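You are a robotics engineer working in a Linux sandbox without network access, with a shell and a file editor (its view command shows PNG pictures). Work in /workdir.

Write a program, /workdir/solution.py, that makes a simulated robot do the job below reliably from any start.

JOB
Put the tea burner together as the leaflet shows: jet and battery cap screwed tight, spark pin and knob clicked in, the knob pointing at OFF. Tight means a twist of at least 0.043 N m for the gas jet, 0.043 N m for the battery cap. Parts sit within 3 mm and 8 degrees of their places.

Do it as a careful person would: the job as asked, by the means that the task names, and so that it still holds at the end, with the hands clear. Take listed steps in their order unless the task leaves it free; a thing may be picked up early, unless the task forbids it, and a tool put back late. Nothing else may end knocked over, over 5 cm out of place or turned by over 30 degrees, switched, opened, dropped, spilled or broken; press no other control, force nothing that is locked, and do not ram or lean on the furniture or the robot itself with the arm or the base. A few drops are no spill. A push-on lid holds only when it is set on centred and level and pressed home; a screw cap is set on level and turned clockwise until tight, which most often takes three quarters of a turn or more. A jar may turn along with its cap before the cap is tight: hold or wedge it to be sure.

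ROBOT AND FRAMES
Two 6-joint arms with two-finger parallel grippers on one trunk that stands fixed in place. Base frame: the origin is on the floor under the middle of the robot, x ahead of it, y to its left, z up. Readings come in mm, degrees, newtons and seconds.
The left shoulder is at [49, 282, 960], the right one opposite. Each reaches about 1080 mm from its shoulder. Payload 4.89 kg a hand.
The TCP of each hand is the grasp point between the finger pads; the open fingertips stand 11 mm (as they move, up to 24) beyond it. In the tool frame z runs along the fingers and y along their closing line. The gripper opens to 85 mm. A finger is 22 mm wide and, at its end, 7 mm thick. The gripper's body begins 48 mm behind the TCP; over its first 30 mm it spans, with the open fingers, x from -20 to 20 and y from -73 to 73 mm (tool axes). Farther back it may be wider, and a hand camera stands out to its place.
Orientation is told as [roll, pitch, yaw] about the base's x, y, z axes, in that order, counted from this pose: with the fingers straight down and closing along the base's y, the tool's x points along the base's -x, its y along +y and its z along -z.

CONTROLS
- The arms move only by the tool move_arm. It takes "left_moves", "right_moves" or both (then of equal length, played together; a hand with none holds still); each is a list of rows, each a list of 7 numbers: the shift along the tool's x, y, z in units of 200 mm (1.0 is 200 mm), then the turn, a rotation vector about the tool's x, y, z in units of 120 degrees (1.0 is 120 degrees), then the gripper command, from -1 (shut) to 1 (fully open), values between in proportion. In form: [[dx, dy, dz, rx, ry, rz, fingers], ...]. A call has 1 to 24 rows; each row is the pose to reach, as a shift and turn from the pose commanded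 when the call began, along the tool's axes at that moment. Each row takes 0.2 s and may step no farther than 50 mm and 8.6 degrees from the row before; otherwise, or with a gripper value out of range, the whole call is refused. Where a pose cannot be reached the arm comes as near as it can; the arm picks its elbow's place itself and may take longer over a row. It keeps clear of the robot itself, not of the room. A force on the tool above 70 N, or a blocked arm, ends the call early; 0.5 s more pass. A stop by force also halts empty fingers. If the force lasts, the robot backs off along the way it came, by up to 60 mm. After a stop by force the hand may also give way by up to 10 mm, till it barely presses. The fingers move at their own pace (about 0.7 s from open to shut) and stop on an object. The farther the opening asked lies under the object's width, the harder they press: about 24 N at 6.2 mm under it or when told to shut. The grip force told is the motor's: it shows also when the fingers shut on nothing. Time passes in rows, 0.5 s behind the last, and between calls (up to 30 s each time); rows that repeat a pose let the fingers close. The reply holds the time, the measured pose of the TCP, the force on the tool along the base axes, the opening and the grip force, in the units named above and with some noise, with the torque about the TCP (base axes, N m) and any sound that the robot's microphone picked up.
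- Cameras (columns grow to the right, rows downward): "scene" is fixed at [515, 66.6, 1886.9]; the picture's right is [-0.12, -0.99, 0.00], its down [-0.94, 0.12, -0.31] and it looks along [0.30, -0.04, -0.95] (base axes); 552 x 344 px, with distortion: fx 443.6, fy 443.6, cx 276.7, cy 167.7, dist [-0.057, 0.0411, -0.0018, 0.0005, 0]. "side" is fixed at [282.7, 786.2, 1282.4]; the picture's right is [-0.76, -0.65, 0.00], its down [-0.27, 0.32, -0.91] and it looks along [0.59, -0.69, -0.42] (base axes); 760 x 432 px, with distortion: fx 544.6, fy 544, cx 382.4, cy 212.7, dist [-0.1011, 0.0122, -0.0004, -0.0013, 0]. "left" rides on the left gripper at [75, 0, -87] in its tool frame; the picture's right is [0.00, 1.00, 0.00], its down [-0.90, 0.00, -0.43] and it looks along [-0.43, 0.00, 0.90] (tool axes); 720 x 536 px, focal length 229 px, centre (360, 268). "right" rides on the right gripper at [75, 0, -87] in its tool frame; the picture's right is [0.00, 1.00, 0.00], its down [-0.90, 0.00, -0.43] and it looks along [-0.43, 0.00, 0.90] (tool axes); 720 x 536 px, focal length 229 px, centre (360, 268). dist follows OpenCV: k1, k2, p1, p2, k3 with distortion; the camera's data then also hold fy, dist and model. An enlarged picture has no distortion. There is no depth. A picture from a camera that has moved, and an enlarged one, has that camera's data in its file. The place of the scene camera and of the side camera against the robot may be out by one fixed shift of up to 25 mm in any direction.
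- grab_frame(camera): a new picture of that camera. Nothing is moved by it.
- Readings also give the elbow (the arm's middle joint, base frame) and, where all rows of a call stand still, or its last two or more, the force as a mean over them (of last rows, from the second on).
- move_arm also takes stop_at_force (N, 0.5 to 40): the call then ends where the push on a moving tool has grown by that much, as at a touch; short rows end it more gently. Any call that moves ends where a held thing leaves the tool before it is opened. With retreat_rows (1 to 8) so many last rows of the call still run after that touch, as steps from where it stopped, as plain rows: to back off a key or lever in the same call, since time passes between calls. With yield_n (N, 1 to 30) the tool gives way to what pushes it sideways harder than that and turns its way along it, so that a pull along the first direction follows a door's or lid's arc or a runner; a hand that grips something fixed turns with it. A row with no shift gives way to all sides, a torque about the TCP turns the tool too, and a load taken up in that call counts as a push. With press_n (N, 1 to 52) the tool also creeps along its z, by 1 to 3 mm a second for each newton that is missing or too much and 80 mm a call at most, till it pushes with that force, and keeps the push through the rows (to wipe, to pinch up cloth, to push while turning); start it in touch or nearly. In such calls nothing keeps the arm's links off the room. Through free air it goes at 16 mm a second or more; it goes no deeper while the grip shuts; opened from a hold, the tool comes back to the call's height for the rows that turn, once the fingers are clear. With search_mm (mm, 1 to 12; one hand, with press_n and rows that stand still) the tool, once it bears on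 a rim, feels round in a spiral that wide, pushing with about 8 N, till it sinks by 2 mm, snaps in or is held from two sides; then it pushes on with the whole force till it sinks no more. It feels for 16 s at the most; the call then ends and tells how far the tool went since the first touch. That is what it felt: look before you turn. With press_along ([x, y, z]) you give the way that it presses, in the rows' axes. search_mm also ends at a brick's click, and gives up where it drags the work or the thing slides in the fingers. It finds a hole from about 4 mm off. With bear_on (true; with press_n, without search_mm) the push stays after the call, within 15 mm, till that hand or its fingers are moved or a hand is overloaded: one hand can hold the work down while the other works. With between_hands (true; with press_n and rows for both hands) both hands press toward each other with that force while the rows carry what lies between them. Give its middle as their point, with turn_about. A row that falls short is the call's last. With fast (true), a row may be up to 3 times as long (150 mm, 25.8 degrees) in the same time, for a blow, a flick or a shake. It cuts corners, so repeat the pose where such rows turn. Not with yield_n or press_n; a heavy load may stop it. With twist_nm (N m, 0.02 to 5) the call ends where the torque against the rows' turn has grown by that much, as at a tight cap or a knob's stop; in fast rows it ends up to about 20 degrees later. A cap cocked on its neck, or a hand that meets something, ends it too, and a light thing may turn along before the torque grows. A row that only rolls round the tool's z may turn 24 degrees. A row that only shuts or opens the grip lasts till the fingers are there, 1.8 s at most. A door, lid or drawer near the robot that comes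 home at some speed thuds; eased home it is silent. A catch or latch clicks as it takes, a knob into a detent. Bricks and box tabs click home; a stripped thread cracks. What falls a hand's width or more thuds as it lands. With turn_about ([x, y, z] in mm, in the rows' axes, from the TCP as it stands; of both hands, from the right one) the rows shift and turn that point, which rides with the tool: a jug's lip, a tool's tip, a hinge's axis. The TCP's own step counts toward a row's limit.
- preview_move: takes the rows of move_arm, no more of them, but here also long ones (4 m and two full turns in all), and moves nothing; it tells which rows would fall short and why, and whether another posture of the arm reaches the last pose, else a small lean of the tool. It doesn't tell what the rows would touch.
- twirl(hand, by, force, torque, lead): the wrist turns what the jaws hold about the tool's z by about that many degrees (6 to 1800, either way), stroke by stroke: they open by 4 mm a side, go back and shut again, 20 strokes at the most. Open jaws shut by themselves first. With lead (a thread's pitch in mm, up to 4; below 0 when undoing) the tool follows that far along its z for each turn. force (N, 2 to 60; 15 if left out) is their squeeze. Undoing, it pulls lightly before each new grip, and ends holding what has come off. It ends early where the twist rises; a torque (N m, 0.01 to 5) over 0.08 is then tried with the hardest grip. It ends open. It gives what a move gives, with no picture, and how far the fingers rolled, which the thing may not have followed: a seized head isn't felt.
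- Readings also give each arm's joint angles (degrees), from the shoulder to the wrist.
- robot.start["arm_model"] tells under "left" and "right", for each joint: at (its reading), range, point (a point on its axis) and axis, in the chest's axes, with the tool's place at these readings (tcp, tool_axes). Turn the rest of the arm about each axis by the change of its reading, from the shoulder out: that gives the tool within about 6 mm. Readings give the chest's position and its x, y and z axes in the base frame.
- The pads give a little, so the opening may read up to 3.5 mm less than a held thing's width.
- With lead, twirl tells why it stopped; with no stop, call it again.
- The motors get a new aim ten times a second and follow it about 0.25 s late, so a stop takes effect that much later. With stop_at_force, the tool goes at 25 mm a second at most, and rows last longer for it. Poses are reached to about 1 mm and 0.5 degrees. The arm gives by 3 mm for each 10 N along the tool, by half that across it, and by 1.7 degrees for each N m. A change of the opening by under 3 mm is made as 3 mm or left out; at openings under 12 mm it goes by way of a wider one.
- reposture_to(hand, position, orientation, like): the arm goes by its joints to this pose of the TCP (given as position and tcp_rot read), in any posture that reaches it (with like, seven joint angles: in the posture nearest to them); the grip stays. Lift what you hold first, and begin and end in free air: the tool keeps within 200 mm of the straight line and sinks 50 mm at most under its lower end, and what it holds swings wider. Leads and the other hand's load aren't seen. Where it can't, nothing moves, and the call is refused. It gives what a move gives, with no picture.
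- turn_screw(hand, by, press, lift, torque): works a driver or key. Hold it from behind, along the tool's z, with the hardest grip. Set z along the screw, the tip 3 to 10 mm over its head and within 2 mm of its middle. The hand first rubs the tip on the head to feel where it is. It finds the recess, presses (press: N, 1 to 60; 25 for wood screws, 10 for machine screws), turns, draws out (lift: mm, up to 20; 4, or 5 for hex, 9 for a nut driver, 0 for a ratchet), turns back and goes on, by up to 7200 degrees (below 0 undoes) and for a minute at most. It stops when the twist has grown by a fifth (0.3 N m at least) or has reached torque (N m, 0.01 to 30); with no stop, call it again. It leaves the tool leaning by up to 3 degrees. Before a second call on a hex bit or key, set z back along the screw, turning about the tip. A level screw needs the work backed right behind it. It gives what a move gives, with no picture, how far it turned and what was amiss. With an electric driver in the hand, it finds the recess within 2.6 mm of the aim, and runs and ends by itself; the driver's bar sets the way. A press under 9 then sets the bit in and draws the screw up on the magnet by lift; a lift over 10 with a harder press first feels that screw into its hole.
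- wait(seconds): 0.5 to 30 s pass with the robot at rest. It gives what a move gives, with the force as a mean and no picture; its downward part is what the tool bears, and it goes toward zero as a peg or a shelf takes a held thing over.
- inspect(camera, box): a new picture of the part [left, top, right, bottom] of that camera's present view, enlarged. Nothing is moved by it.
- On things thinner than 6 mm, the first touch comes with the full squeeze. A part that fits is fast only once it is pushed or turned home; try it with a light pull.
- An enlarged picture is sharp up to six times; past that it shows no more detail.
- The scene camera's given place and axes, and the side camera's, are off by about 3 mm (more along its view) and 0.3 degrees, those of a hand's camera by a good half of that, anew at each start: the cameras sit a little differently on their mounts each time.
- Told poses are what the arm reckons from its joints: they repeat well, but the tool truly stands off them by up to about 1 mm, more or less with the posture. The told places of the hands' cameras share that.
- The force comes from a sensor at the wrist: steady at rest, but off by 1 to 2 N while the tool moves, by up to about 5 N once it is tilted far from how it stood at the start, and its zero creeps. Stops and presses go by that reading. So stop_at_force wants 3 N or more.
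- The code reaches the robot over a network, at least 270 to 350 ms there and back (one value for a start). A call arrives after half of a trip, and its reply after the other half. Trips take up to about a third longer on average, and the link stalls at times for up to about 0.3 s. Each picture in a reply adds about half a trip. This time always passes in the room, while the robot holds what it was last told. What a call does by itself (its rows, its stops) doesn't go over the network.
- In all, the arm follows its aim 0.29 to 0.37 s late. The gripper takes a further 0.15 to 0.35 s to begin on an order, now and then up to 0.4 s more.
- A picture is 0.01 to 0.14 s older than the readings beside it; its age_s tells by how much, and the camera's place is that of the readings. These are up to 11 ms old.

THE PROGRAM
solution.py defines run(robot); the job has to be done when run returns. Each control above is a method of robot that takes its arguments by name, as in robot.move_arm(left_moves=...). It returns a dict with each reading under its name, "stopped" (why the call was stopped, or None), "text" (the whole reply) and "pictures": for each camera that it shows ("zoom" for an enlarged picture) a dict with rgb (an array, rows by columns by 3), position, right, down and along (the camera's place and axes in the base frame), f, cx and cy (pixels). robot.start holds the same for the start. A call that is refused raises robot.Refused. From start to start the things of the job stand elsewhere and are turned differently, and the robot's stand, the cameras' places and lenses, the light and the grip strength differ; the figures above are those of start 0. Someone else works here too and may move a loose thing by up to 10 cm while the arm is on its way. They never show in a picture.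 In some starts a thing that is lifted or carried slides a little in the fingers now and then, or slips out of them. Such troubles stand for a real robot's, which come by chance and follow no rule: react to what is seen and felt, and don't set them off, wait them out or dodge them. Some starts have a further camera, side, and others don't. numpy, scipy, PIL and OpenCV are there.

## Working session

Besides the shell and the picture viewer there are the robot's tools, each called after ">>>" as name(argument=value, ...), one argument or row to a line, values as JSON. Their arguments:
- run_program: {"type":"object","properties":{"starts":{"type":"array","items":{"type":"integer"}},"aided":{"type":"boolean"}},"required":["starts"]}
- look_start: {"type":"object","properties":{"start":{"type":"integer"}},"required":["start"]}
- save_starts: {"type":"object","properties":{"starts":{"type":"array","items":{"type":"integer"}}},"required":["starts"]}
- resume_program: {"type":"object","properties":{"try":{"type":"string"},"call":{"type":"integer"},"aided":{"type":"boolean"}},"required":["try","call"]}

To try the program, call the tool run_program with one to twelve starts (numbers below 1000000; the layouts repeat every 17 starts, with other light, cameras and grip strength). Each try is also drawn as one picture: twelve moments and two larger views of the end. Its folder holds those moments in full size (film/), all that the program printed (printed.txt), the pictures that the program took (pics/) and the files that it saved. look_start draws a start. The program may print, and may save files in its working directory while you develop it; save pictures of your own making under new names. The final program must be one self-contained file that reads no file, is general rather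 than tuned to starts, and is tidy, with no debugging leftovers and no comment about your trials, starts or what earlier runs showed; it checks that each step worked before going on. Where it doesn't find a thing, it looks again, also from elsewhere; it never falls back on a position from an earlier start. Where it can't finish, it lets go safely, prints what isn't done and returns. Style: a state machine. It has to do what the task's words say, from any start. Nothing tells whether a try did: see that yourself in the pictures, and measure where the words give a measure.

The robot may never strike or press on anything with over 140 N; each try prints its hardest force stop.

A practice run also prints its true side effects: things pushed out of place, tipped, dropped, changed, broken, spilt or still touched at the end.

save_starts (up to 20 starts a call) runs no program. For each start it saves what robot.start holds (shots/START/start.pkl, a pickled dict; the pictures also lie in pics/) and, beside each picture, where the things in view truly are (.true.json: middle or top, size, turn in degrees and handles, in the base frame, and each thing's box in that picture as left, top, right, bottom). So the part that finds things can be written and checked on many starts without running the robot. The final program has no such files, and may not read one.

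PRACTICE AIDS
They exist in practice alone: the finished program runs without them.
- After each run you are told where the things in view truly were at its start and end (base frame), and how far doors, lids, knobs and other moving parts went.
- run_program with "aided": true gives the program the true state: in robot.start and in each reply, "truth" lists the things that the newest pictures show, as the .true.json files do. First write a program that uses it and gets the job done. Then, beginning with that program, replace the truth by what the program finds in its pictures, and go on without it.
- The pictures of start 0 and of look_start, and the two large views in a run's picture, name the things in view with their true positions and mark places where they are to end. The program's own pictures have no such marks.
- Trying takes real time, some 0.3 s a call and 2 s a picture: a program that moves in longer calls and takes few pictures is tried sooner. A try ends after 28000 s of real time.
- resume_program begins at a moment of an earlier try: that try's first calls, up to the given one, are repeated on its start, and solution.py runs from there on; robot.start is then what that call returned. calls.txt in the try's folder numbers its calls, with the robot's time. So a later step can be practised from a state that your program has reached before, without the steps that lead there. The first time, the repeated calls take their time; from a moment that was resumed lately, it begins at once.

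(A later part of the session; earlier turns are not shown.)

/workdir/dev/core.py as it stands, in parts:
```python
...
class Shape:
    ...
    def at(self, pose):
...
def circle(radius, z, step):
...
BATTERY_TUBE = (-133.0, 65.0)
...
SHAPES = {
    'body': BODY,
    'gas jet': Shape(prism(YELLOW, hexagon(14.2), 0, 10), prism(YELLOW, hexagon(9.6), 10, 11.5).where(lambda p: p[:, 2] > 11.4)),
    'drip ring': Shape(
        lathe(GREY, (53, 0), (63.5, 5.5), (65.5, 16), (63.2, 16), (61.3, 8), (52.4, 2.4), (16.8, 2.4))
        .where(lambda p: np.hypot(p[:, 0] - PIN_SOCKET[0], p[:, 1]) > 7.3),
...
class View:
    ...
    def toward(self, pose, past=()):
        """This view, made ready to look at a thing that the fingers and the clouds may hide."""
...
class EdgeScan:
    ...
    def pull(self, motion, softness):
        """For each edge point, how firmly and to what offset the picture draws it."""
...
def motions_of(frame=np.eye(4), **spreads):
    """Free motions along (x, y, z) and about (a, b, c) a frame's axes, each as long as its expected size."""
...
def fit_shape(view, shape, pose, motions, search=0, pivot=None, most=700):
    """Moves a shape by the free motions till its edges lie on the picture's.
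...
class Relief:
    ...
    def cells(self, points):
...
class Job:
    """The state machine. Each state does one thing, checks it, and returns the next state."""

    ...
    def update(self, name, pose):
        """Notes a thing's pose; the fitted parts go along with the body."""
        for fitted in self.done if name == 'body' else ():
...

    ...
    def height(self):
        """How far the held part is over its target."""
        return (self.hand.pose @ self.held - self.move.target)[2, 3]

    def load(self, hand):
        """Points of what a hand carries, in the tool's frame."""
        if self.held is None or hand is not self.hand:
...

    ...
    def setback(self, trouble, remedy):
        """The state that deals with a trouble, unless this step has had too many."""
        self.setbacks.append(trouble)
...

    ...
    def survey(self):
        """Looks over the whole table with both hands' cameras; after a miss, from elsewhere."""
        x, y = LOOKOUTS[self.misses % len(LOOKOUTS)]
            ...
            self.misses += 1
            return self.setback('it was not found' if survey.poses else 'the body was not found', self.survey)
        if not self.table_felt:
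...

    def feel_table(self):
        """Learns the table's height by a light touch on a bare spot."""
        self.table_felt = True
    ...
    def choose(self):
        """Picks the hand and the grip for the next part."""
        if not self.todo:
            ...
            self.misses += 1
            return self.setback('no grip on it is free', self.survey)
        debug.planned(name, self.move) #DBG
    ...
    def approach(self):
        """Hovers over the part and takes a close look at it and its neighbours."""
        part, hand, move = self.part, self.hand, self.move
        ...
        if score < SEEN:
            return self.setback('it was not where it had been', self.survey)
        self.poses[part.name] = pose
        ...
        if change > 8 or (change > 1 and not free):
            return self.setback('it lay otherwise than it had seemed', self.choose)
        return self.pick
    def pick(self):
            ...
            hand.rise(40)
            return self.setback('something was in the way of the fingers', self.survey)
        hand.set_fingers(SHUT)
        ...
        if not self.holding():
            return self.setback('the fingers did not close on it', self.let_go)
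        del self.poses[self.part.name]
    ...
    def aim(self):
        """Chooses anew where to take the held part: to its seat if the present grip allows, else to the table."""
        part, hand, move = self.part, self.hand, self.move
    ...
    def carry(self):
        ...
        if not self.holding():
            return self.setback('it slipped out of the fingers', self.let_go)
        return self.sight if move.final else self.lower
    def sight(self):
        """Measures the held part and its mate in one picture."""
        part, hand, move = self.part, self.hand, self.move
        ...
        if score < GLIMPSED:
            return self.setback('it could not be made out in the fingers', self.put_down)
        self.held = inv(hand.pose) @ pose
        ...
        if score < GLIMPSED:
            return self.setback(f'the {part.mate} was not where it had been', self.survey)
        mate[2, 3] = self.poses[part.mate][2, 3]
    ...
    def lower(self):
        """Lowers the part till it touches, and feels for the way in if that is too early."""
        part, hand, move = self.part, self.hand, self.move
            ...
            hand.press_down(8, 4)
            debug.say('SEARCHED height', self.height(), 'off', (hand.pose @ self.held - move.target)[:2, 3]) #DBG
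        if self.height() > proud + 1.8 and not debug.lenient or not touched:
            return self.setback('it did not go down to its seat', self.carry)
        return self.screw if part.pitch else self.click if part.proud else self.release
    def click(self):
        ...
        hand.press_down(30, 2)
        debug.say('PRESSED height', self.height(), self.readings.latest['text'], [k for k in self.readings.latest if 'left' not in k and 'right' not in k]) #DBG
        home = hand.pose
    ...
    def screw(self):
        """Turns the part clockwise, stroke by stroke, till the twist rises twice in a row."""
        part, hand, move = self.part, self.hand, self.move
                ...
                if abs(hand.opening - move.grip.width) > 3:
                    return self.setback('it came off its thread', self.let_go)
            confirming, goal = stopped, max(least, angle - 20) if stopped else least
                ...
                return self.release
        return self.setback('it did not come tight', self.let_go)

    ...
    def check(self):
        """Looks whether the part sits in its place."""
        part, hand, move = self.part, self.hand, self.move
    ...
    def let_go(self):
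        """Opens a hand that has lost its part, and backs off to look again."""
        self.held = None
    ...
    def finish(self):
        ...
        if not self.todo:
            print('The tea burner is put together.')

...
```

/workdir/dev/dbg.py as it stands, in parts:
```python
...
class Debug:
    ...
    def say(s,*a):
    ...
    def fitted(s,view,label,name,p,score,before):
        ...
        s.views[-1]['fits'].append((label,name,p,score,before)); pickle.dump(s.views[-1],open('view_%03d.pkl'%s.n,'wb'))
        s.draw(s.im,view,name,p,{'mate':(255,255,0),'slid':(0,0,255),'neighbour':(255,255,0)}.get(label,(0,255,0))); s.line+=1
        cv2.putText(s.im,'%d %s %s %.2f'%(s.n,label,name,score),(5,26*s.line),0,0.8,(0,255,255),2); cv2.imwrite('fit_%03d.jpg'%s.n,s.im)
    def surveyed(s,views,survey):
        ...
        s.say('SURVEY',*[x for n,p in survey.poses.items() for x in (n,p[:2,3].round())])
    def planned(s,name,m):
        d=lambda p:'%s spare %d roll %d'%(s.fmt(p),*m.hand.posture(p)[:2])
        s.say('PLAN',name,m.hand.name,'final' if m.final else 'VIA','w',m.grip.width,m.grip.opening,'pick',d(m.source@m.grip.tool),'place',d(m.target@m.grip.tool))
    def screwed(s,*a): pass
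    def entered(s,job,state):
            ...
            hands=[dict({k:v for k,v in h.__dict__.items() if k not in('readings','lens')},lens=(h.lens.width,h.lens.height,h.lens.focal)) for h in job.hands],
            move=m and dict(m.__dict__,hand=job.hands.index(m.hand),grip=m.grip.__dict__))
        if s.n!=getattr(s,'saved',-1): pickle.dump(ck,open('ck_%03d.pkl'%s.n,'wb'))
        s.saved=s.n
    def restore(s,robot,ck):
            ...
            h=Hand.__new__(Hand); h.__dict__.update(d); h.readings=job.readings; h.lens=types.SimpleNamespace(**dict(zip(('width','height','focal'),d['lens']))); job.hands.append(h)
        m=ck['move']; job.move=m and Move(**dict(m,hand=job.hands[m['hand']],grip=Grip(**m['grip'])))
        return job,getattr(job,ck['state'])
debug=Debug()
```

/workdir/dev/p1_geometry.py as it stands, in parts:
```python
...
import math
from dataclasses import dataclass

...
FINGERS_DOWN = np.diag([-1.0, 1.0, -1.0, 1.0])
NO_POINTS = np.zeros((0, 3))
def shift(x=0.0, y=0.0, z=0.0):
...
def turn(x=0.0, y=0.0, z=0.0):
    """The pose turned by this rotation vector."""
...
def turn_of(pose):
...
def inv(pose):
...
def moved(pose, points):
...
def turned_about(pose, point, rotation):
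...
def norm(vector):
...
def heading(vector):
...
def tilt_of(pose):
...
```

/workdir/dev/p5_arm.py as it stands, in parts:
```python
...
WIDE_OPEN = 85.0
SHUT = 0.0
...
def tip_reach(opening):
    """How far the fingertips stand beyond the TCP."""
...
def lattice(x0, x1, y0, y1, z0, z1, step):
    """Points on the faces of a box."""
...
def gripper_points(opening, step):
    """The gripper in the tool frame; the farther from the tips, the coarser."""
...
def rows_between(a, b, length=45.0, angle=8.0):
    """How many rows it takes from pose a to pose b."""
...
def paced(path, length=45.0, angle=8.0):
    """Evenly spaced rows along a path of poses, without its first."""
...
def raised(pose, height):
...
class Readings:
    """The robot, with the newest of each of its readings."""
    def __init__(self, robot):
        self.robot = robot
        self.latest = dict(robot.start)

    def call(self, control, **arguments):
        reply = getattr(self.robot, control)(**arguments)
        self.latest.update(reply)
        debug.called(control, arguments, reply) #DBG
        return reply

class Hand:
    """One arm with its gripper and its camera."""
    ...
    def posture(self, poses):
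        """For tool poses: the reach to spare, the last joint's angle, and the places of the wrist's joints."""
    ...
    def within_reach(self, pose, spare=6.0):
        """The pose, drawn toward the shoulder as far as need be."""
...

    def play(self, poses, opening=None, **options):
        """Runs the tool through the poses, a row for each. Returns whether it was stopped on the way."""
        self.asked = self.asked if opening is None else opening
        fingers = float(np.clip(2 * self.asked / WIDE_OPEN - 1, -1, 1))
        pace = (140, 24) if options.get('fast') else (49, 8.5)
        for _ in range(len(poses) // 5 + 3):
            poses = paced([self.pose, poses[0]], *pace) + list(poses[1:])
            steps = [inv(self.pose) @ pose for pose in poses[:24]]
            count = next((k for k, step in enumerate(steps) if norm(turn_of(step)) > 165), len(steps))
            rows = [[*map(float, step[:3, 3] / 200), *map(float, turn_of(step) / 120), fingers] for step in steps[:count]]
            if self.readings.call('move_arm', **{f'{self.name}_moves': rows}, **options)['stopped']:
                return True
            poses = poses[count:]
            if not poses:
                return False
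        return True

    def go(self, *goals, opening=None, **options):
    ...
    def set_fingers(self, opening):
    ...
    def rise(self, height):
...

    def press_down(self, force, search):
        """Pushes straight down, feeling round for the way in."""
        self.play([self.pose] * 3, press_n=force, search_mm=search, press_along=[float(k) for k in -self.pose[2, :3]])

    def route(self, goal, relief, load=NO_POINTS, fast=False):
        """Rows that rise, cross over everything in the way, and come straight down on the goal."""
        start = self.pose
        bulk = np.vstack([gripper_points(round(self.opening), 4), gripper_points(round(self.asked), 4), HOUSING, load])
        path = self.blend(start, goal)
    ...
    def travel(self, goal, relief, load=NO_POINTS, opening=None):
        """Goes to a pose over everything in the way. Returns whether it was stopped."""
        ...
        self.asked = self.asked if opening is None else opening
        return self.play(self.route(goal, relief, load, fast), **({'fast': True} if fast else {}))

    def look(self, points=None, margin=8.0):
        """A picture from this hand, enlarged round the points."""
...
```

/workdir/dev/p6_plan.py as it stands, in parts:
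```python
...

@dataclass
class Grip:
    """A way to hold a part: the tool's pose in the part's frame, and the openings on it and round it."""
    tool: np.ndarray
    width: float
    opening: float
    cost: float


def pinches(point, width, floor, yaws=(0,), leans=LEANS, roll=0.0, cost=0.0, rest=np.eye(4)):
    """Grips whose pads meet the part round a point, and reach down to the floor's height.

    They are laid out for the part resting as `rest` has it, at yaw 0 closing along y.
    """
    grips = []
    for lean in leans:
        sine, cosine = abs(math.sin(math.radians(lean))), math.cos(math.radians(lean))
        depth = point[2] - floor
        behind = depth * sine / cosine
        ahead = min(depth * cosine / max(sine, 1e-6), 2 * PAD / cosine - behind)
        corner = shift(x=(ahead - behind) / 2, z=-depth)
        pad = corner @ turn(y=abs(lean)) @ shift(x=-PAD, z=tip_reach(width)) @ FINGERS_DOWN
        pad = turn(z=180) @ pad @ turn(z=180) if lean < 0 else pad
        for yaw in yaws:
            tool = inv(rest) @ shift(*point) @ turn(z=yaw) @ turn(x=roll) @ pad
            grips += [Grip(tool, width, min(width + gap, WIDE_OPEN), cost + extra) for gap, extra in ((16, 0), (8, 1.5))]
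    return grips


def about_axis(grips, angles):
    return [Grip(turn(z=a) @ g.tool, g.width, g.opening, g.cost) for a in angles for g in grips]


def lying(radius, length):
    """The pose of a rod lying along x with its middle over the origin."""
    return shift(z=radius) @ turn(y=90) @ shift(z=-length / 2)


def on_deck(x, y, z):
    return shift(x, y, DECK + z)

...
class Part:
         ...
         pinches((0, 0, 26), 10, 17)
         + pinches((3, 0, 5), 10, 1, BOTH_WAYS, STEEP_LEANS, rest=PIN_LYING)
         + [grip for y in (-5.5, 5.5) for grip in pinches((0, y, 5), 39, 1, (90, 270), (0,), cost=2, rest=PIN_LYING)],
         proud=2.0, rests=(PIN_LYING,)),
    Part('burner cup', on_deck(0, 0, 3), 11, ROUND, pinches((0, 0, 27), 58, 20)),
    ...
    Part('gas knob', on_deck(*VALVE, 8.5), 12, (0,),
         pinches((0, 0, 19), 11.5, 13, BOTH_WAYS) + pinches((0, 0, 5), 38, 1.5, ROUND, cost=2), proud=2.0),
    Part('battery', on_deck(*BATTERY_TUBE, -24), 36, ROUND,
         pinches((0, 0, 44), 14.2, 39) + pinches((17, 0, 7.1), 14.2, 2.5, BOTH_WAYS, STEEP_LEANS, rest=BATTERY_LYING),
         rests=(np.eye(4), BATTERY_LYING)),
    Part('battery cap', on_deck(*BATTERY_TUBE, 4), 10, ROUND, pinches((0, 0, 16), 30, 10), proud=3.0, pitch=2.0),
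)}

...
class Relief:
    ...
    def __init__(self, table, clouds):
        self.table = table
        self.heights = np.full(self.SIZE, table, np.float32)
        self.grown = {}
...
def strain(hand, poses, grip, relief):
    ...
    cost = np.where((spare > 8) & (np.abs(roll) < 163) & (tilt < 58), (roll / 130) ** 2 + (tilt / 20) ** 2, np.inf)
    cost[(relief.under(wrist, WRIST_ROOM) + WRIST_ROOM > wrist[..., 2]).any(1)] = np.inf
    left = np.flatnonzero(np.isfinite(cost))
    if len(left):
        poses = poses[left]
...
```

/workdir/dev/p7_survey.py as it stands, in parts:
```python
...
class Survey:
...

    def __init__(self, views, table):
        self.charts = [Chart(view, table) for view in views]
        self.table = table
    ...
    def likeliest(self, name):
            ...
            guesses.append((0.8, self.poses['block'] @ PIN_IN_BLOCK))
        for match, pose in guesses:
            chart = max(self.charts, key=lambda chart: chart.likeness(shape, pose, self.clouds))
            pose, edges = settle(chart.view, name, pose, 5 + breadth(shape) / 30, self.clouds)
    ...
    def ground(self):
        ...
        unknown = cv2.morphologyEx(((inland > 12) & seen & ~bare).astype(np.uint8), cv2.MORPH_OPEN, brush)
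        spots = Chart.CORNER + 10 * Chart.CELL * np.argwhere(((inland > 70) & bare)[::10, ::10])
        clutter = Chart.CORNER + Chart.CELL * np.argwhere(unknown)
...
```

```bash
cd /workdir/dev && cp p5_arm.py p6_plan.py p7_survey.py p8_job.py old/ && python - <<'EOF'
def edit(f,*pairs):
    s=open(f).read()
    for a,b in pairs:
        assert s.count(a)==1,(f,a,s.count(a))
        s=s.replace(a,b)
    open(f,'w').write(s)
edit('p5_arm.py',
("""        self.latest = dict(robot.start)
""","""        self.latest = dict(robot.start)
        self.heard = ''
"""),
("""        self.latest.update(reply)
""","""        self.latest.update(reply)
        self.heard += str(reply.get('heard', ''))
"""),
("""    def play(self, poses, opening=None, **options):
        \"\"\"Runs the tool through the poses, a row for each. Returns whether it was stopped on the way.\"\"\"
        self.asked = self.asked if opening is None else opening
        fingers = float(np.clip(2 * self.asked / WIDE_OPEN - 1, -1, 1))
        pace = (140, 24) if options.get('fast') else (49, 8.5)
        for _ in range(len(poses) // 5 + 3):
            poses = paced([self.pose, poses[0]], *pace) + list(poses[1:])
            steps = [inv(self.pose) @ pose for pose in poses[:24]]
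            count = next((k for k, step in enumerate(steps) if norm(turn_of(step)) > 165), len(steps))
            rows = [[*map(float, step[:3, 3] / 200), *map(float, turn_of(step) / 120), fingers] for step in steps[:count]]
            if self.readings.call('move_arm', **{f'{self.name}_moves': rows}, **options)['stopped']:
                return True
            poses = poses[count:]
            if not poses:
                return False
        return True
""","""    def rows(self, poses):
        \"\"\"The arguments of a move through these poses.\"\"\"
        fingers, rows = float(np.clip(2 * self.asked / WIDE_OPEN - 1, -1, 1)), []
        for step in inv(self.pose) @ np.array(poses):
            rows.append([*map(float, step[:3, 3] / 200), *map(float, turn_of(step) / 120), fingers])
        return {f'{self.name}_moves': rows}

    def can_follow(self, poses):
        \"\"\"Whether the arm could run through these poses without falling short.\"\"\"
        some = [poses[k] for k in np.unique(np.linspace(0, len(poses) - 1, 24).round().astype(int))]
        try:
            return 'fall short' not in self.readings.call('preview_move', **self.rows(some))['text']
        except self.readings.robot.Refused as refusal:
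            debug.say('REFUSED', refusal) #DBG
            return True

    def play(self, poses, opening=None, **options):
        \"\"\"Runs the tool through the poses, a row for each. Returns whether it was stopped or fell short.\"\"\"
        self.asked = self.asked if opening is None else opening
        pace = (140, 24) if options.get('fast') else (49, 8.5)
        while len(poses):
            poses = paced([self.pose, poses[0]], *pace) + list(poses[1:])
            count = next((k for k, pose in enumerate(poses[:24]) if norm(turn_of(inv(self.pose) @ pose)) > 165), 24)
            now, poses = poses[:count], poses[count:]
            if self.readings.call('move_arm', **self.rows(now), **options)['stopped'] or rows_between(self.pose, now[-1], 10, 6) > 1:
                return True
        return False
"""),
("""    def route(self, goal, relief, load=NO_POINTS, fast=False):
        \"\"\"Rows that rise, cross over everything in the way, and come straight down on the goal.\"\"\"
        start = self.pose
""","""    def route(self, start, goal, relief, load=NO_POINTS, fast=False):
        \"\"\"Rows that rise, cross over everything in the way, and come straight down on the goal.\"\"\"
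"""),
("self.route(goal, relief, load, fast)","self.route(self.pose, goal, relief, load, fast)"),
("""    def press_down(self, force, search):
        \"\"\"Pushes straight down, feeling round for the way in.\"\"\"
        self.play([self.pose] * 3, press_n=force, search_mm=search, press_along=[float(k) for k in -self.pose[2, :3]])
""","""    def push(self, rise, force):
        \"\"\"Moves slowly up or down till the load has grown by the force. Returns whether it did.\"\"\"
        return self.play(paced([self.pose, raised(self.pose, rise)], max(1.5, abs(rise) / 23)), stop_at_force=force)

    def feel_round(self):
        \"\"\"Bears lightly straight down, feeling for the way in.\"\"\"
        self.play([self.pose] * 3, press_n=8, search_mm=4, press_along=[float(k) for k in -self.pose[2, :3]])
"""))
edit('p6_plan.py',
("""         + pinches((3, 0, 5), 10, 1, BOTH_WAYS, STEEP_LEANS, rest=PIN_LYING)
         + [grip for y in (-5.5, 5.5) for grip in pinches((0, y, 5), 39, 1, (90, 270), (0,), cost=2, rest=PIN_LYING)],
         proud=2.0, rests=(PIN_LYING,)),""","""         + pinches((3, 0, 5), 10, 1, BOTH_WAYS, STEEP_LEANS, rest=PIN_LYING)
         + [grip for x in (-15, 15) for grip in pinches((x, 0, 5), 10, 1, BOTH_WAYS, (0,), cost=1.5, rest=PIN_LYING)],
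         proud=7.0, rests=(PIN_LYING,)),"""),
("pinches((0, 0, 5), 38, 1.5, ROUND, cost=2)","pinches((0, 0, 5), 38, 1.5, ROUND, LEANS[::2] + (-40, -47), cost=2)"),
("on_deck(*BATTERY_TUBE, -24), 36, ROUND,\n         pinches((0, 0, 44), 14.2, 39)","on_deck(*BATTERY_TUBE, -28), 40, ROUND,\n         pinches((0, 0, 45.5), 14.2, 41.7)"),
("proud=3.0, pitch=2.0),\n)}","proud=4.0, pitch=2.0),\n)}\nBLOCK = Part('block', np.eye(4), 0, (0,), [grip for x in (0, -20, 20) for grip in pinches((x, 0, 17), 50, 12.5, BOTH_WAYS, cost=abs(x) / 20)])"),
("""    cost[(relief.under(wrist, WRIST_ROOM) + WRIST_ROOM > wrist[..., 2]).any(1)] = np.inf
""","""    cost[(relief.under(wrist, WRIST_ROOM) + WRIST_ROOM > wrist[..., 2]).any(1)] = np.inf
    cost += np.maximum(-hand.side * wrist[:, 2, 1] - 100, 0) / 60
"""))
s=open('p6_plan.py').read()
s=s[:s.index('@dataclass\nclass Move')]+'''@dataclass
class Move:
    """One carry of a thing by one hand: to its seat, or to another place on the table."""
    cost: float
    part: Part
    hand: Hand
    grip: Grip
    source: np.ndarray
    target: np.ndarray
    final: bool


def cheapest(moves, count):
    return sorted((move for move in moves if np.isfinite(move.cost)), key=lambda move: move.cost)[:count]


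def ways_to_take(hands, part, pose, relief):
    """Moves, as yet without a target, for each grip that is free on a part."""
    for hand in hands:
        for grip in part.grips:
            cost, source = best_turn(hand, grip, pose, part.symmetry, relief)
            if np.isfinite(cost):
                yield Move(cost + grip.cost, part, hand, grip, source, source, False)


def to_rest(move, rest, relief, extra=0.0):
    cost, target = best_turn(move.hand, move.grip, rest, move.part.symmetry, relief)
    return replace(move, cost=move.cost + cost + extra, target=target, final=False)


def to_seat(move, seat, relief):
    cost, target = best_seat(move.hand, move.grip, move.part, seat, relief)
    return replace(move, cost=move.cost + cost, target=target, final=True)


def plan_moves(hands, part, pose, seat, relief, rests):
    """The first carries of the easiest ways to the seat; `rests` yields poses to put the part down in."""
    picks = list(ways_to_take(hands, part, pose, relief))
    moves, picks = [to_seat(pick, seat, relief) for pick in picks], cheapest(picks, 10)
    places = cheapest(ways_to_take(hands, part, seat, relief), 16)
    best = min([move.cost for move in moves], default=np.inf)
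    for rest, cost in rests if picks and places and best > picks[0].cost + places[0].cost + REGRIP_COST - 2 else ():
        cost += REGRIP_COST + min(to_rest(place, rest, relief).cost for place in places)
        if cost + picks[0].cost < best + 2:
            moves += [to_rest(pick, rest, relief, cost) for pick in picks]
            best = min(move.cost for move in moves)
    return cheapest(moves, 24)


'''
open('p6_plan.py','w').write(s)
edit('p1_geometry.py',("import dataclass","import dataclass, replace"))
edit('p7_survey.py',("((inland > 70) & bare)[::10, ::10]","(inland > 70)[::10, ::10]"))
EOF
cat > p8_job.py <<'EOF'
# ---------------------------------------------------------------- the job

USUAL_TABLE = 740.0
LOOKOUTS = ((780, 250), (780, 130), (780, 390), (700, 250))
SEEN, GLIMPSED = 0.4, 0.25
TWIST = 0.1
NUDGE = 36.0
PATIENCE = 12


class Job:
    """The state machine. Each state does one thing, checks it, and returns the next state."""

    def __init__(self, robot):
        self.readings = Readings(robot)
        self.hands = [Hand(self.readings, name) for name in ('left', 'right')]
        self.table, self.table_felt = USUAL_TABLE, False
        self.poses, self.spots, self.clutter = {}, NO_POINTS[:, :2], NO_POINTS
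        self.todo, self.done = list(PARTS), []
        self.setbacks, self.misses, self.block_shift = [], 0, np.zeros(3)
        self.move = self.held = None

    # What is known

    @property
    def part(self):
        return self.move.part

    @property
    def hand(self):
        return self.move.hand

    def clouds(self, *without):
        return [moved(pose, SHAPES[name].points) for name, pose in self.poses.items() if name not in without]

    def relief(self, *without):
        return Relief(self.table, self.clouds(*without) + [self.clutter])

    def neighbours(self, name, reach):
        """The loose things within reach of a thing, the nearest first."""
        room = Relief(self.table, [moved(self.poses[name], SHAPES[name].points)]).room
        gaps = {other: room(moved(pose, SHAPES[other].points[::7])).min()
                for other, pose in self.poses.items() if other not in (name, 'body', *self.done)}
        return sorted((other for other in gaps if gaps[other] < reach), key=gaps.get)

    def update(self, name, pose):
        """Notes a thing's pose; the fitted parts go along with the body."""
        for fitted in self.done if name == 'body' else ():
            self.poses[fitted] = pose @ inv(self.poses['body']) @ self.poses[fitted]
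        self.poses[name] = pose

    def seat(self, part):
        """Where a part belongs, going by where its mate is."""
        seat = self.poses['body'] @ part.seat
        if part.mate != 'body':
            seat[:2, 3] = self.poses[part.mate][:2, 3]
        return seat

    def rests(self, part, near):
        """Poses on the bare table in which a part can be put down, each with its cost."""
        rest = part.rests[-1] if tilt_of(near) > 45 else np.eye(4)
        room = self.relief(part.name).room(self.spots) - breadth(part.shape.at(rest)) / 2
        costs = np.linalg.norm(self.spots - near[:2, 3], axis=1) / 250 + np.maximum(70 - room, 0) / 25
        costs[room < 15] = np.inf
        for _ in range(6):
            if np.isfinite(costs).any():
                spot, cost = self.spots[costs.argmin()], costs.min()
                costs[np.linalg.norm(self.spots - spot, axis=1) < 90] = np.inf
                for yaw in ROUND if tilt_of(rest) > 45 else range(0, 360 // len(part.symmetry), 15):
                    yield shift(*spot, self.table) @ turn(z=yaw) @ rest, cost

    def holding(self):
        return self.held is not None and abs(self.hand.opening - self.move.grip.width) < min(5, self.move.grip.width / 2)

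    def height(self):
        """How far the held part is over its target."""
        return (self.hand.pose @ self.held - self.move.target)[2, 3]

    def load(self, hand):
        """Points of what a hand carries, in the tool's frame."""
        if self.held is None or hand is not self.hand:
            return NO_POINTS
        points = self.part.shape.points
        return moved(self.held, points[::len(points) // 600 + 1])

    def park(self, *working):
        """Takes the idle hands well out of the way."""
        for hand in sorted(self.hands, key=lambda hand: -hand.side * hand.pose[1, 3]):
            spot = shift(420, hand.side * 600, self.table + 260) @ turn(z=hand.side * 30) @ FINGERS_DOWN
            if hand not in working and norm((hand.pose - spot)[:3, 3]) > 30:
                hand.travel(spot, self.relief(), opening=WIDE_OPEN)

    def adopt(self, moves):
        """Takes up the first of these moves that the arm can make."""
        for move in moves:
            hand, relief = move.hand, self.relief(move.part.name)
            self.park(hand)
            source, target = move.source @ move.grip.tool, move.target @ move.grip.tool
            fetch = hand.route(hand.pose, source, relief, fast=True) if self.held is None else [hand.pose]
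            if hand.can_follow(fetch + hand.route(fetch[-1], target, relief, fast=True)):
                self.move = move
                debug.planned(move) #DBG
                return True
        return False

    def setback(self, trouble, remedy):
        """The state that deals with a trouble, unless this step has had too many."""
        self.setbacks.append(trouble)
        debug.say('SETBACK', self.todo[0], trouble, '->', remedy.__name__) #DBG
        return remedy if len(self.setbacks) <= PATIENCE else self.give_up

    # Finding things

    def survey(self):
        """Looks over the whole table with both hands' cameras; after a miss, from elsewhere."""
        x, y = LOOKOUTS[self.misses % len(LOOKOUTS)]
        for hand in sorted(self.hands, key=lambda hand: hand.side * hand.pose[1, 3]):
            lookout = shift(x, hand.side * y, self.table + 425) @ turn(y=-10) @ FINGERS_DOWN
            hand.travel(lookout, self.relief(), self.load(hand), None if len(self.load(hand)) else WIDE_OPEN)
        if not self.holding():
            self.held = None
        views = []
        for hand in self.hands:
            middle = hand.pose[1, 3]
            views.append(hand.look(lattice(585, 1210, middle - 330, middle + 330, self.table, self.table, 700), 0))
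            views[-1].fingers = np.vstack([views[-1].fingers, moved(hand.pose, self.load(hand))])
        survey = Survey(views, self.table, self.poses)
        survey.find(['body'])
        if 'body' in survey.poses:
            self.update('body', survey.poses['body'])
            for name in self.done:
                survey.accept(name, self.poses[name])
            survey.find(name for name in ('block', *self.todo) if self.held is None or name != self.part.name)
            self.poses = survey.poses
            self.spots, self.clutter = survey.ground()
        debug.surveyed(views, survey) #DBG
        if 'body' not in survey.poses or (self.held is None and self.todo[0] not in self.poses):
            self.misses += 1
            return self.setback('it was not found' if survey.poses else 'the body was not found', self.survey)
        if not self.table_felt:
            return self.feel_table
        return self.choose if self.held is None else self.aim

    def feel_table(self):
        """Learns the table's height by a light touch on a bare spot."""
        self.table_felt = True
        if len(self.spots) == 0:
            return self.choose
        hand, relief = self.hands[1], self.relief()
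        worth = np.minimum(relief.room(self.spots), 70) - np.linalg.norm(self.spots - hand.pose[:2, 3], axis=1) / 10
        touch = shift(*self.spots[worth.argmax()], self.table + tip_reach(SHUT)) @ FINGERS_DOWN
        self.park(hand)
        hand.travel(raised(touch, 40), relief, opening=SHUT)
        touched = hand.play(paced([hand.pose, raised(touch, 6)], 4) + paced([raised(touch, 6), raised(touch, -25)], 1.5), stop_at_force=4)
        error = (hand.pose - touch)[2, 3] if touched else 0.0
        debug.say('TABLE', touched, error) #DBG
        hand.rise(40)
        self.table += error
        self.poses = {name: raised(pose, error) for name, pose in self.poses.items()}
        return self.survey if abs(error) > 4 else self.choose

    # Taking a part

    def choose(self):
        """Picks the hand and the grip for the next part."""
        if not self.todo:
            return self.finish
        part = PARTS[self.todo[0]]
        if part.name not in self.poses:
            return self.survey
        pose = self.poses[part.name]
        moves = plan_moves(self.hands, part, pose, self.seat(part), self.relief(part.name), self.rests(part, pose))
        return self.approach if self.adopt(moves) else self.make_room

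    def make_room(self):
        """Plans to set a neighbour a little aside that keeps the fingers from the next part."""
        part, moves = PARTS[self.todo[0]], []
        pose = self.poses[part.name]
        away = Relief(self.table, [moved(pose, part.shape.points)]).room
        for name in self.neighbours(part.name, 45):
            other, relief = PARTS.get(name, BLOCK), self.relief(name)
            picks = cheapest(ways_to_take(self.hands, other, self.poses[name], relief), 6)
            in_the_way = any(ways_to_take(self.hands, part, pose, self.relief(part.name, name)))
            for step in np.vstack([circle(NUDGE, 0, 9), circle(NUDGE * 0.6, 0, 9)]):
                rest = shift(*step - self.block_shift * (other is BLOCK)) @ self.poses[name]
                points = moved(rest, other.shape.points[::7])
                room, inland = relief.room(points).min(), np.linalg.norm(self.spots - rest[:2, 3], axis=1).min(initial=99) < 30
                if room > 4 and inland:
                    cost = 20 * (not in_the_way) - min(away(points).min(), 40) / 4 - min(room, 12) / 3
                    moves += [to_rest(pick, rest, relief, cost) for pick in picks]
        self.misses += 1
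        return self.setback('no grip on it is free', self.approach if self.adopt(cheapest(moves, 12)) else self.survey)

    def approach(self):
        """Hovers over the part and takes a close look at it and its neighbours."""
        part, hand, move = self.part, self.hand, self.move
        relief, tool = self.relief(), move.source @ move.grip.tool
        lift = max(relief.overlap(tool, gripper_points(round(move.grip.opening), 4), ROOMY) + 15, 30)
        if hand.travel(hand.within_reach(raised(tool, lift)), relief, opening=move.grip.opening):
            return self.setback('the hand did not get to it', self.survey)
        view = hand.look(moved(move.source, part.shape.points[::20]), 22)
        pose, score = settle(view, part.name, self.poses[part.name], 9, self.clouds(part.name))
        debug.fitted(view, 'seen', part.name, pose, score, self.poses[part.name]) #DBG
        if score < SEEN:
            del self.poses[part.name]
            return self.setback('it was not where it had been', self.survey)
        self.poses[part.name] = pose
        for name in self.neighbours(part.name, 25):
            near, score = settle(view, name, self.poses[name], 6, self.clouds(name), trust_turn=True)
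            debug.fitted(view, 'neighbour', name, near, score, self.poses[name]) #DBG
            if score > SEEN:
                self.poses[name] = near
        planned = move.source
        move.source = min((pose @ turn(z=a) for a in part.symmetry), key=lambda p: norm(turn_of(inv(planned) @ p)))
        change = rows_between(tool, move.source @ move.grip.tool, 1.5, 3)
        free = np.isfinite(strain(hand, move.source[None] @ move.grip.tool, move.grip, self.relief(part.name))[0])
        if change > 8 or (change > 1 and not free):
            return self.setback('it lay otherwise than it had seemed', self.choose)
        return self.pick

    def pick(self):
        hand, move = self.hand, self.move
        tool = move.source @ move.grip.tool
        above = raised(tool, min((hand.pose - tool)[2, 3], 25))
        hand.go(above, tool, stop_at_force=8)
        if norm((hand.pose - tool)[:3, 3]) > 2.5:
            hand.rise(40)
            return self.setback('something was in the way of the fingers', self.survey)
        hand.set_fingers(SHUT)
        self.held = shift(*(inv(hand.pose) @ tool)[:3, 3] * [1, 0, 1]) @ inv(move.grip.tool)
        if not self.holding():
            return self.setback('the fingers did not close on it', self.let_go)
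        del self.poses[self.part.name]
        return self.carry

    # Putting it in its place

    def as_held(self):
        """The present move, with the grip as it has turned out."""
        return replace(self.move, cost=0.0, grip=replace(self.move.grip, tool=inv(self.held)))

    def aim(self):
        """Chooses anew where to take the held part: to its seat if the present grip allows, else to the table."""
        moves = [to_seat(self.as_held(), self.seat(self.part), self.relief())] if self.part.name == self.todo[0] else []
        return self.carry if self.adopt(cheapest(moves, 1)) else self.put_down

    def put_down(self):
        """Finds a place on the table for the held part."""
        move, relief = self.as_held(), self.relief()
        moves = [to_rest(move, rest, relief, cost) for rest, cost in self.rests(self.part, move.source)]
        if self.part is BLOCK or not self.adopt(cheapest(moves, 12)):
            self.move = replace(move, target=move.source, final=False)
        return self.carry

    def carry(self):
        hand, move = self.hand, self.move
        height = self.part.entry + 12 if move.final else 15
        short = hand.travel(hand.within_reach(raised(move.target, height) @ inv(self.held), 2), self.relief(), self.load(hand))
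        if not self.holding():
            return self.setback('it slipped out of the fingers', self.let_go)
        if short:
            return self.setback('the hand did not get there with it', self.put_down)
        return self.sight if move.final else self.lower

    def sight(self):
        """Measures the held part and its mate in one picture."""
        part, hand, move = self.part, self.hand, self.move
        expected = hand.pose @ self.held
        outline = part.shape.points[::20]
        view = hand.look(np.vstack([moved(expected, outline), moved(move.target, outline), moved(move.target, circle(30, 0, 10))]))
        pinch = moved(hand.pose, [0, 0, tip_reach(move.grip.width) - 5])
        taken = move.source @ move.grip.tool
        level = expected @ inv(move.source) @ turn(z=heading(taken[:3, 1]) - 90)
        close = view.toward(expected)
        pose, score = fit_shape(close, part.shape, expected, motions_of(level, x=1.5, b=3, z=0.5, y=0.4, a=2, c=2), 2, pinch)
        debug.fitted(view, 'held', part.name, pose, score, expected) #DBG
        slid, better = fit_shape(close, part.shape, expected, motions_of(hand.pose, x=9, z=9, b=16, y=0.5, a=3, c=3), 3, pinch)
        debug.say('   loose', slid, better, (slid - pose)[:3, 3]) #DBG
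        if better > score + 0.1:
            pose, score = slid, better
            debug.fitted(view, 'slid', part.name, pose, score, expected) #DBG
        if score < GLIMPSED:
            return self.setback('it could not be made out in the fingers', self.put_down)
        self.held = inv(hand.pose) @ pose
        before, mate = self.seat(part), self.poses[part.mate]
        behind = view.toward(move.target, self.clouds(part.mate) + [moved(pose, part.shape.points)])
        turning = {} if part.mate != 'body' and len(PARTS[part.mate].symmetry) == len(ROUND) else {'c': 0.6}
        mate, score = fit_shape(behind, SHAPES[part.mate], mate, motions_of(x=6, y=6, **turning, z=0.3), 2, move.target[:3, 3])
        debug.fitted(behind, 'mate', part.mate, mate, score, self.poses[part.mate]) #DBG
        if score < GLIMPSED:
            return self.setback(f'the {part.mate} was not where it had been', self.survey)
        mate[2, 3] = self.poses[part.mate][2, 3]
        self.update(part.mate, mate)
        move.target = self.seat(part) @ inv(before) @ move.target
        return self.lower

    def lower(self):
        """Lowers the part till it touches, and feels for the way in if that is too early."""
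        part, hand, move = self.part, self.hand, self.move
        tool = move.target @ inv(self.held)
        entry, proud = (part.entry, part.proud) if move.final else (2, 0)
        over, near = raised(tool, entry + 5), raised(tool, min(entry, 8) + 1)
        self.readings.heard = ''
        hand.go(over)
        touched = hand.play(paced([over, near], 3) + paced([near, raised(tool, -9)], 1.6), stop_at_force=5)
        debug.say('LOWERED', touched, 'height', self.height(), 'off', (hand.pose @ self.held - move.target)[:2, 3]) #DBG
        if not self.holding():
            return self.setback('it slipped out of the fingers', self.let_go)
        if not move.final:
            return self.release
        if self.height() > proud + 1.8:
            hand.feel_round()
            debug.say('SEARCHED height', self.height(), 'off', (hand.pose @ self.held - move.target)[:2, 3]) #DBG
        if self.height() > proud + 1.8:
            return self.setback('it did not go down to its seat', self.carry)
        return self.screw if part.pitch else self.click if part.proud else self.release

    def click(self):
        """Pushes the part straight down, harder each time, till it snaps in or bears a light pull."""
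        hand = self.hand
        for force in (20, 32):
            hand.push(-self.height() - 0.8 * force - 4, force)
            debug.say('PRESSED height', self.height(), self.readings.heard) #DBG
            if 'snap' in self.readings.heard:
                return self.release
            if self.height() > 3:
                break
        before = self.height()
        if before < 1.5 and hand.push(7, 5) and self.height() < before + 1:
            return self.release
        return self.setback('it did not click in', self.carry)

    def screw(self):
        """Turns the part clockwise, stroke by stroke, till the twist rises twice in a row."""
        part, hand, move = self.part, self.hand, self.move
        proud, turned, angle, stopped = min(self.height(), part.proud), 0.0, 0.0, False
        home = move.target @ inv(self.held)

        def tool(at, done):
            return raised(turned_about(home, move.target[:3, 3], turn(z=at)), max(proud - 0.7 - part.pitch * done / 360, 0))

        angles = np.arange(-360, 361, 5)
        barred = angles[~np.isfinite(strain(hand, np.array([tool(a, 0) for a in angles]), move.grip, self.relief()))]
        least, most = barred[barred < -10].max(initial=-320) + 5, barred[barred > 10].min(initial=320) - 5
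        step = 360 / len(part.symmetry)
        debug.say('SWEEP', least, most) #DBG
        while turned < 360 * (part.proud / part.pitch + 2) and most - least >= step:
            if angle - least < (20 if stopped else 5):
                back = angle + (most - angle) // step * step
                hand.set_fingers(move.grip.opening)
                hand.play([tool(a, turned) for a in (*np.arange(angle, back, 15)[1:], back, back)], fast=True)
                hand.set_fingers(SHUT)
                angle = back
                if abs(hand.opening - move.grip.width) > 3:
                    return self.setback('it came off its thread', self.let_go)
            confirming, goal = stopped, max(least, angle - 20) if stopped else least
            path = np.linspace(angle, goal, math.ceil((angle - goal) / (2 if confirming else 7.5)) + 1)[1:]
            stopped = hand.play([tool(a, turned + angle - a) for a in path], twist_nm=TWIST)
            reached = least - 15 + (heading(hand.pose[:3, 1]) - heading(home[:3, 1]) - least + 15) % 360
            turned, angle = turned + angle - reached, reached
            debug.say('STROKE', stopped, 'angle', angle, 'turned', turned, 'height', self.height()) #DBG
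            if stopped and confirming:
                move.target = move.target @ turn(z=angle)
                debug.say('TIGHT', part.name, turned, self.height()) #DBG
                debug.screwed(self, tool, angle, turned) #DBG
                return self.release
        return self.setback('it did not come tight', self.let_go)

    def release(self):
        hand, move = self.hand, self.move
        self.poses[self.part.name], self.held = move.target, None
        self.block_shift += (move.target - move.source)[:3, 3] * (self.part is BLOCK)
        hand.set_fingers(move.grip.opening)
        hand.rise(45)
        return self.check if move.final else self.setback('it had to be gripped anew', self.choose)

    def check(self):
        """Looks whether the part sits in its place."""
        part, hand, move = self.part, self.hand, self.move
        view = hand.look(moved(move.target, part.shape.points[::20]), 15).toward(move.target, self.clouds(part.name))
        turning = {} if len(part.symmetry) == len(ROUND) else {'c': 30 if part.pitch else 8}
        pose, score = fit_shape(view, part.shape, move.target, motions_of(x=4, y=4, **turning, z=2, a=3, b=3), 2 + len(turning))
        debug.fitted(view, 'check', part.name, pose, score, move.target) #DBG
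        self.done.append(self.todo.pop(0))
        self.setbacks = []
        return self.choose

    # Troubles, and the end

    def let_go(self):
        """Opens a hand that has lost its part, and backs off to look again."""
        self.held = None
        self.hand.set_fingers(self.move.grip.opening)
        self.hand.rise(45)
        return self.survey

    def give_up(self):
        print(f'Stopped at the {self.todo[0]}: {self.setbacks[-1]}. Not done: {", ".join(self.todo)}.')
        if self.holding():
            self.put_down()
            self.carry()
            self.lower()
            self.release()
        return self.finish

    def finish(self):
        self.park()
        if not self.todo:
            print('The tea burner is put together.')


def run(robot):
    job = Job(robot)
    state = job.survey
    while state:
        debug.entered(job, state) #DBG
        state = state()
EOF
python - <<'EOF'
exec(open('/workdir/dev/ed.py').read()) if False else None
open('/workdir/dev/ed.py','w').write('''def edit(f,*pairs):
    s=open('/workdir/dev/'+f).read()
    for a,b in pairs:
        assert s.count(a)==1,(f,a,s.count(a))
        s=s.replace(a,b)
    open('/workdir/dev/'+f,'w').write(s)
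''')
exec(open('/workdir/dev/ed.py').read())
edit('p7_survey.py',("def __init__(self, views, table):\n        self.charts","def __init__(self, views, table, earlier):\n        self.charts"),
("        self.table = table\n        self.poses, self.clouds = {}, []","        self.table, self.earlier = table, earlier\n        self.poses, self.clouds = {}, []"),
("        for match, pose in guesses:\n","        if name in self.earlier:\n            guesses.append((0.8, self.earlier[name]))\n        for match, pose in guesses:\n"))
edit('dbg.py',("def planned(s,name,m):","def planned(s,m):"),("s.say('PLAN',name,","s.say('PLAN',m.part.name,round(m.cost,1),"),
("grip=m.grip.__dict__))","grip=m.grip.__dict__,part=m.part.name))"),("grip=Grip(**m['grip'])))","grip=Grip(**m['grip']),part=PARTS.get(m['part'],BLOCK)))"),
("        if s.n!=getattr(s,'saved',-1): pickle","        if s.n!=getattr(s,'saved',-1): pickle"))
EOF
cat > t12.py <<'EOF'
from t11 import *
debug.say=lambda *a:None
FLIP={4,5,6,11,14}
def offline(k,flip):
    job=job_of(k); job.park=lambda *a:None
    for h in job.hands: h.can_follow=lambda p:True
    t=truth(k)['spark pin']
    if t['tilt']>45: job.poses['spark pin']=shift(*t['centre'][:2],740)@turn(z=t['yaw']+(flip if k%17 in FLIP else 0))@PIN_LYING
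    return job
if __name__=='__main__':
  for k in map(int,sys.argv[1:]):
   for flip in (90,-90) if k in FLIP else (0,):
    job=offline(k,flip); print('layout',k,flip)
    while job.todo:
        n=job.todo[0]
        for _ in range(5):
            t=time.time(); job.setbacks=[]; s=job.choose()
            if s==job.make_room: s=s()
            m=job.move if s==job.approach else None
            dd=lambda p:'%2d/%3d/%4d'%(180-tilt_of(p),*m.hand.posture(p)[:2])
            if not m or not m.final or n in('spark pin',) or max(180-tilt_of(p@m.grip.tool) for p in (m.source,m.target))>26:
              print('  %-12s'%n,*(m.part.name[:5],round(m.cost),m.hand.name[0],'F' if m.final else 'via',m.grip.width,m.grip.opening,dd(m.source@m.grip.tool),dd(m.target@m.grip.tool)) if m else ['NONE'],'%.0fs'%(time.time()-t))
            if not m: job.poses[n]=job.seat(PARTS[n]); break
            job.poses[m.part.name]=m.target; job.block_shift+=(m.target-m.source)[:3,3]*(m.part is BLOCK)
            if m.final: break
        job.done.append(job.todo.pop(0))
        if len(job.done)==3 and flip<0: break
EOF
(python t12.py 0 1 2 3 4 5 6 7  > /tmp/a.txt 2>&1 &  sleep 2; python t12.py 8 9 10 11 12 13 14 15 16 > /tmp/b.txt 2>&1; wait); cat /tmp/a.txt /tmp/b.txt
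```

```text
layout 0 0
  gas jet      gas j 10 r via 14.2 30.2  0/184/ -21  0/248/ -13 1s
  spark pin    block -13 l via 50 66  0/224/   8  0/227/  11 1s
  spark pin    spark 16 l F 10 18 36/341/  14 54/ 28/ -91 2s
layout 1 0
  spark pin    block 7 l via 50 66  0/155/ -20  0/169/ -17 2s
  spark pin    block 6 l via 50 66  0/169/ -17  0/169/ -17 2s
  spark pin    block 6 l via 50 66  0/169/ -17  0/169/ -17 2s
  spark pin    block 6 l via 50 66  0/169/ -17  0/169/ -17 2s
  spark pin    block 6 l via 50 66  0/169/ -17  0/169/ -17 2s
  gas knob     gas k 14 l via 38 54 25/ 29/  23 25/ 51/ 100 1s
layout 2 0
  spark pin    spark 13 l F 10 26 54/422/-150 36/141/ -15 2s
layout 3 0
  gas jet      gas j 9 r via 14.2 30.2  0/185/   0  0/239/   0 2s
  spark pin    block -6 l via 50 66  0/229/ -18  0/208/ -19 1s
  spark pin    spark 24 l via 10 18  0/257/   6  0/332/  79 2s
  spark pin    spark 12 l F 10 26 54/378/ -72 36/ 96/ -13 2s
layout 4 90
  drip ring    drip  7 r via 4.8 20.8  9/ 94/  46  9/ 30/ -51 3s
  spark pin    block -13 l via 50 66  0/175/   0  0/182/   2 1s
  spark pin    block -13 l via 50 66  0/182/   2  0/182/   2 2s
  spark pin    block -13 l via 50 66  0/182/   2  0/182/   2 2s
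  spark pin    block -13 l via 50 66  0/182/   2  0/182/   2 2s
  spark pin    block -13 l via 50 66  0/182/   2  0/182/   2 2s
  gas knob     gas k 9 l F 38 54 33/  8/  10 33/146/  33 1s
layout 4 -90
  drip ring    drip  7 r via 4.8 20.8  9/ 94/  46  9/ 30/ -51 3s
  spark pin    block -13 l via 50 66  0/175/   0  0/182/   2 1s
  spark pin    spark 16 l F 10 18 36/282/  11 54/ 42/-125 2s
layout 5 90
  spark pin    block -13 l via 50 66  0/162/ -34  0/188/ -31 1s
  spark pin    spark 20 r via 10 18  0/ 54/  36  0/306/  32 2s
  spark pin    spark 11 r F 10 26 54/105/  14 36/128/  -3 2s
  pan support  pan s 8 l F 5 21 33/ 27/ -16 33/119/  23 0s
  gas knob     gas k 9 l via 11.5 27.5 12/ 32/   0 12/ 77/ -95 1s
layout 5 -90
  spark pin    block -13 l via 50 66  0/162/ -34  0/188/ -31 1s
  spark pin    spark 16 r F 10 18 36/146/  37 54/ 86/ 111 2s
layout 6 90
  spark pin    block -12 l via 50 66  0/183/  14  0/219/  15 2s
  spark pin    block -12 l via 50 66  0/219/  15  0/219/  15 3s
  spark pin    block -12 l via 50 66  0/219/  15  0/219/  15 2s
  spark pin    block -12 l via 50 66  0/219/  15  0/219/  15 2s
  spark pin    block -12 l via 50 66  0/219/  15  0/219/  15 3s
layout 6 -90
  spark pin    block -13 l via 50 66  0/183/  14  0/219/  15 3s
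  spark pin    spark 17 l F 10 18 45/235/-125 45/ 66/ -17 2s
layout 7 0
  gas jet      gas j 10 r via 14.2 30.2  0/180/ -62  0/263/  -5 2s
  spark pin    block -13 l via 50 66  0/164/ -10  0/199/ -11 4s
  spark pin    spark 19 l via 10 26  0/108/ 101  0/277/  17 3s
  spark pin    spark 11 l F 10 26 54/ 28/   8 36/ 75/ -16 2s
layout 8 0
  spark pin    block -14 l via 50 66  0/210/  -8  0/243/  -8 3s
  spark pin    spark 16 l F 10 26 45/289/-155 45/ 86/ -22 2s
layout 9 0
  spark pin    block -13 l via 50 66  0/262/ -15  0/297/ -15 2s
  spark pin    block -13 l via 50 66  0/297/ -15  0/297/ -15 3s
  spark pin    block -13 l via 50 66  0/297/ -15  0/297/ -15 2s
  spark pin    block -13 l via 50 66  0/297/ -15  0/297/ -15 3s
  spark pin    block -13 l via 50 66  0/297/ -15  0/297/ -15 3s
layout 10 0
  spark pin    block -13 l via 50 66  6/231/ -10  6/226/ -13 1s
  spark pin    spark 13 l F 10 26 54/ 37/ -17 36/ 45/ -22 1s
layout 11 90
  spark pin    block -10 l via 50 66  6/240/ -15  6/242/ -18 3s
  spark pin    batte -13 l via 14.2 30.2  0/201/  -4  0/228/  -6 5s
  spark pin    batte -14 l via 14.2 30.2  0/228/  -6  0/248/  -3 5s
  spark pin    spark 16 l F 10 18 36/315/   0 54/ 39/-112 2s
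  gas knob     gas k 15 l F 38 54 40/ 12/  12 40/ 17/ -90 1s
layout 11 -90
  spark pin    block -10 l via 50 66  6/240/ -15  6/242/ -18 4s
  spark pin    spark 21 l F 10 18 36/ 11/   0 54/ 39/  67 2s
layout 12 0
  spark pin    spark 13 l F 10 26 54/179/ -61 36/ 80/  -3 2s
layout 13 0
  spark pin    spark 2 l F 10 26 18/264/   4 18/ 32/  -1 1s
layout 14 90
  spark pin    block -13 l via 50 66  0/111/   0  0/147/   0 4s
  spark pin    batte -13 l via 30 46  6/ 27/  52  6/ 54/  51 4s
  spark pin    batte -14 l via 30 46  0/ 33/  65  0/ 70/  35 5s
  spark pin    batte -14 l via 30 46  0/ 70/  35  0/104/   5 5s
  spark pin    block -13 l via 50 66  0/147/   0  0/147/   0 2s
  gas knob     NONE 1s
layout 14 -90
  spark pin    block -13 l via 50 66  0/111/   0  0/147/   0 3s
  spark pin    batte -13 l via 30 46  6/ 27/  52  6/ 54/  51 4s
  spark pin    batte -14 l via 30 46  0/ 33/  65  0/ 70/  35 4s
  spark pin    batte -14 l via 30 46  0/ 70/  35  0/104/   5 5s
  spark pin    block -13 l via 50 66  0/147/   0  0/147/   0 2s
layout 15 0
  spark pin    spark 14 l F 10 18 45/220/-136 45/ 37/  52 2s
  gas knob     gas k 10 l F 38 54 33/ 21/  38 33/ 53/ -66 1s
layout 16 0
  spark pin    spark 13 l F 10 26 54/262/-107 36/ 57/ -23 1s
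```

```bash
cd /workdir/dev && cat > t15.py <<'EOF'
from t12 import *
ims=[]
for k,flip in ((1,0),(4,90),(6,90),(9,0),(14,90),(11,90)):
    job=offline(k,flip)
    for n in ('gas jet','drip ring'): job.poses[n]=job.seat(PARTS[n]); job.done.append(job.todo.pop(0))
    part=PARTS['spark pin']; pose=job.poses[part.name]
    a=list(ways_to_take(job.hands,part,pose,job.relief(part.name,'block')))
    b=cheapest(ways_to_take(job.hands,part,job.seat(part),job.relief(part.name,'block')),99)
    rests=list(job.rests(part,pose)); rel=job.relief(part.name,'block')
    print(k,'picks',len(a),[(round(m.cost),m.hand.name[0],round(tilt_of(m.grip.tool))) for m in cheapest(a,4)],'places',[(round(m.cost),m.hand.name[0],round(180-tilt_of(m.grip.tool))) for m in b[14:30:2]])
    rel=job.relief(); h=np.clip((rel.heights-740)*2.5+40*(rel.heights>741),0,255).astype(np.uint8); i,j=rel.cells(pose[:3,3])
    ims.append(cv2.resize(h[i-90:i+90,j-90:j+90][::-1,::-1],None,fx=1.6,fy=1.6,interpolation=0))
cv2.imwrite('/tmp/m.png',np.vstack([np.hstack(ims[:3]),np.hstack(ims[3:])]))
EOF
python t15.py
```

```text
1 picks 0 [] places [(3, 'r', 25), (3, 'r', 33), (3, 'r', 25), (4, 'r', 33), (4, 'r', 33), (4, 'l', 33), (5, 'l', 36), (6, 'l', 33)]
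4 picks 36 [(0, 'l', 90), (1, 'l', 72), (2, 'l', 90), (2, 'l', 90)] places [(4, 'r', 25), (4, 'r', 36), (4, 'l', 33), (4, 'l', 33), (5, 'r', 33), (6, 'r', 36), (6, 'l', 36), (6, 'l', 25)]
6 picks 40 [(0, 'l', 90), (0, 'r', 90), (0, 'r', 90), (1, 'l', 90)] places [(3, 'l', 33), (3, 'r', 25), (3, 'r', 33), (4, 'l', 25), (4, 'l', 36), (4, 'r', 33), (5, 'r', 33), (5, 'l', 33)]
9 picks 38 [(0, 'l', 90), (1, 'l', 90), (1, 'l', 72), (1, 'l', 72)] places [(3, 'l', 25), (3, 'r', 12), (4, 'r', 18), (4, 'l', 18), (4, 'r', 36), (4, 'r', 33), (4, 'l', 25), (5, 'r', 33)]
14 picks 26 [(0, 'l', 90), (1, 'l', 90), (1, 'l', 72), (1, 'l', 108)] places [(3, 'r', 33), (3, 'r', 18), (4, 'r', 25), (4, 'r', 36), (5, 'r', 33), (6, 'r', 36), (8, 'l', 36), (10, 'l', 36)]
11 picks 6 [(2, 'l', 90), (2, 'r', 90), (3, 'r', 90), (3, 'l', 90)] places [(3, 'r', 33), (3, 'r', 6), (3, 'l', 25), (3, 'r', 0), (4, 'r', 33), (4, 'r', 36), (4, 'l', 33), (4, 'r', 33)]
```

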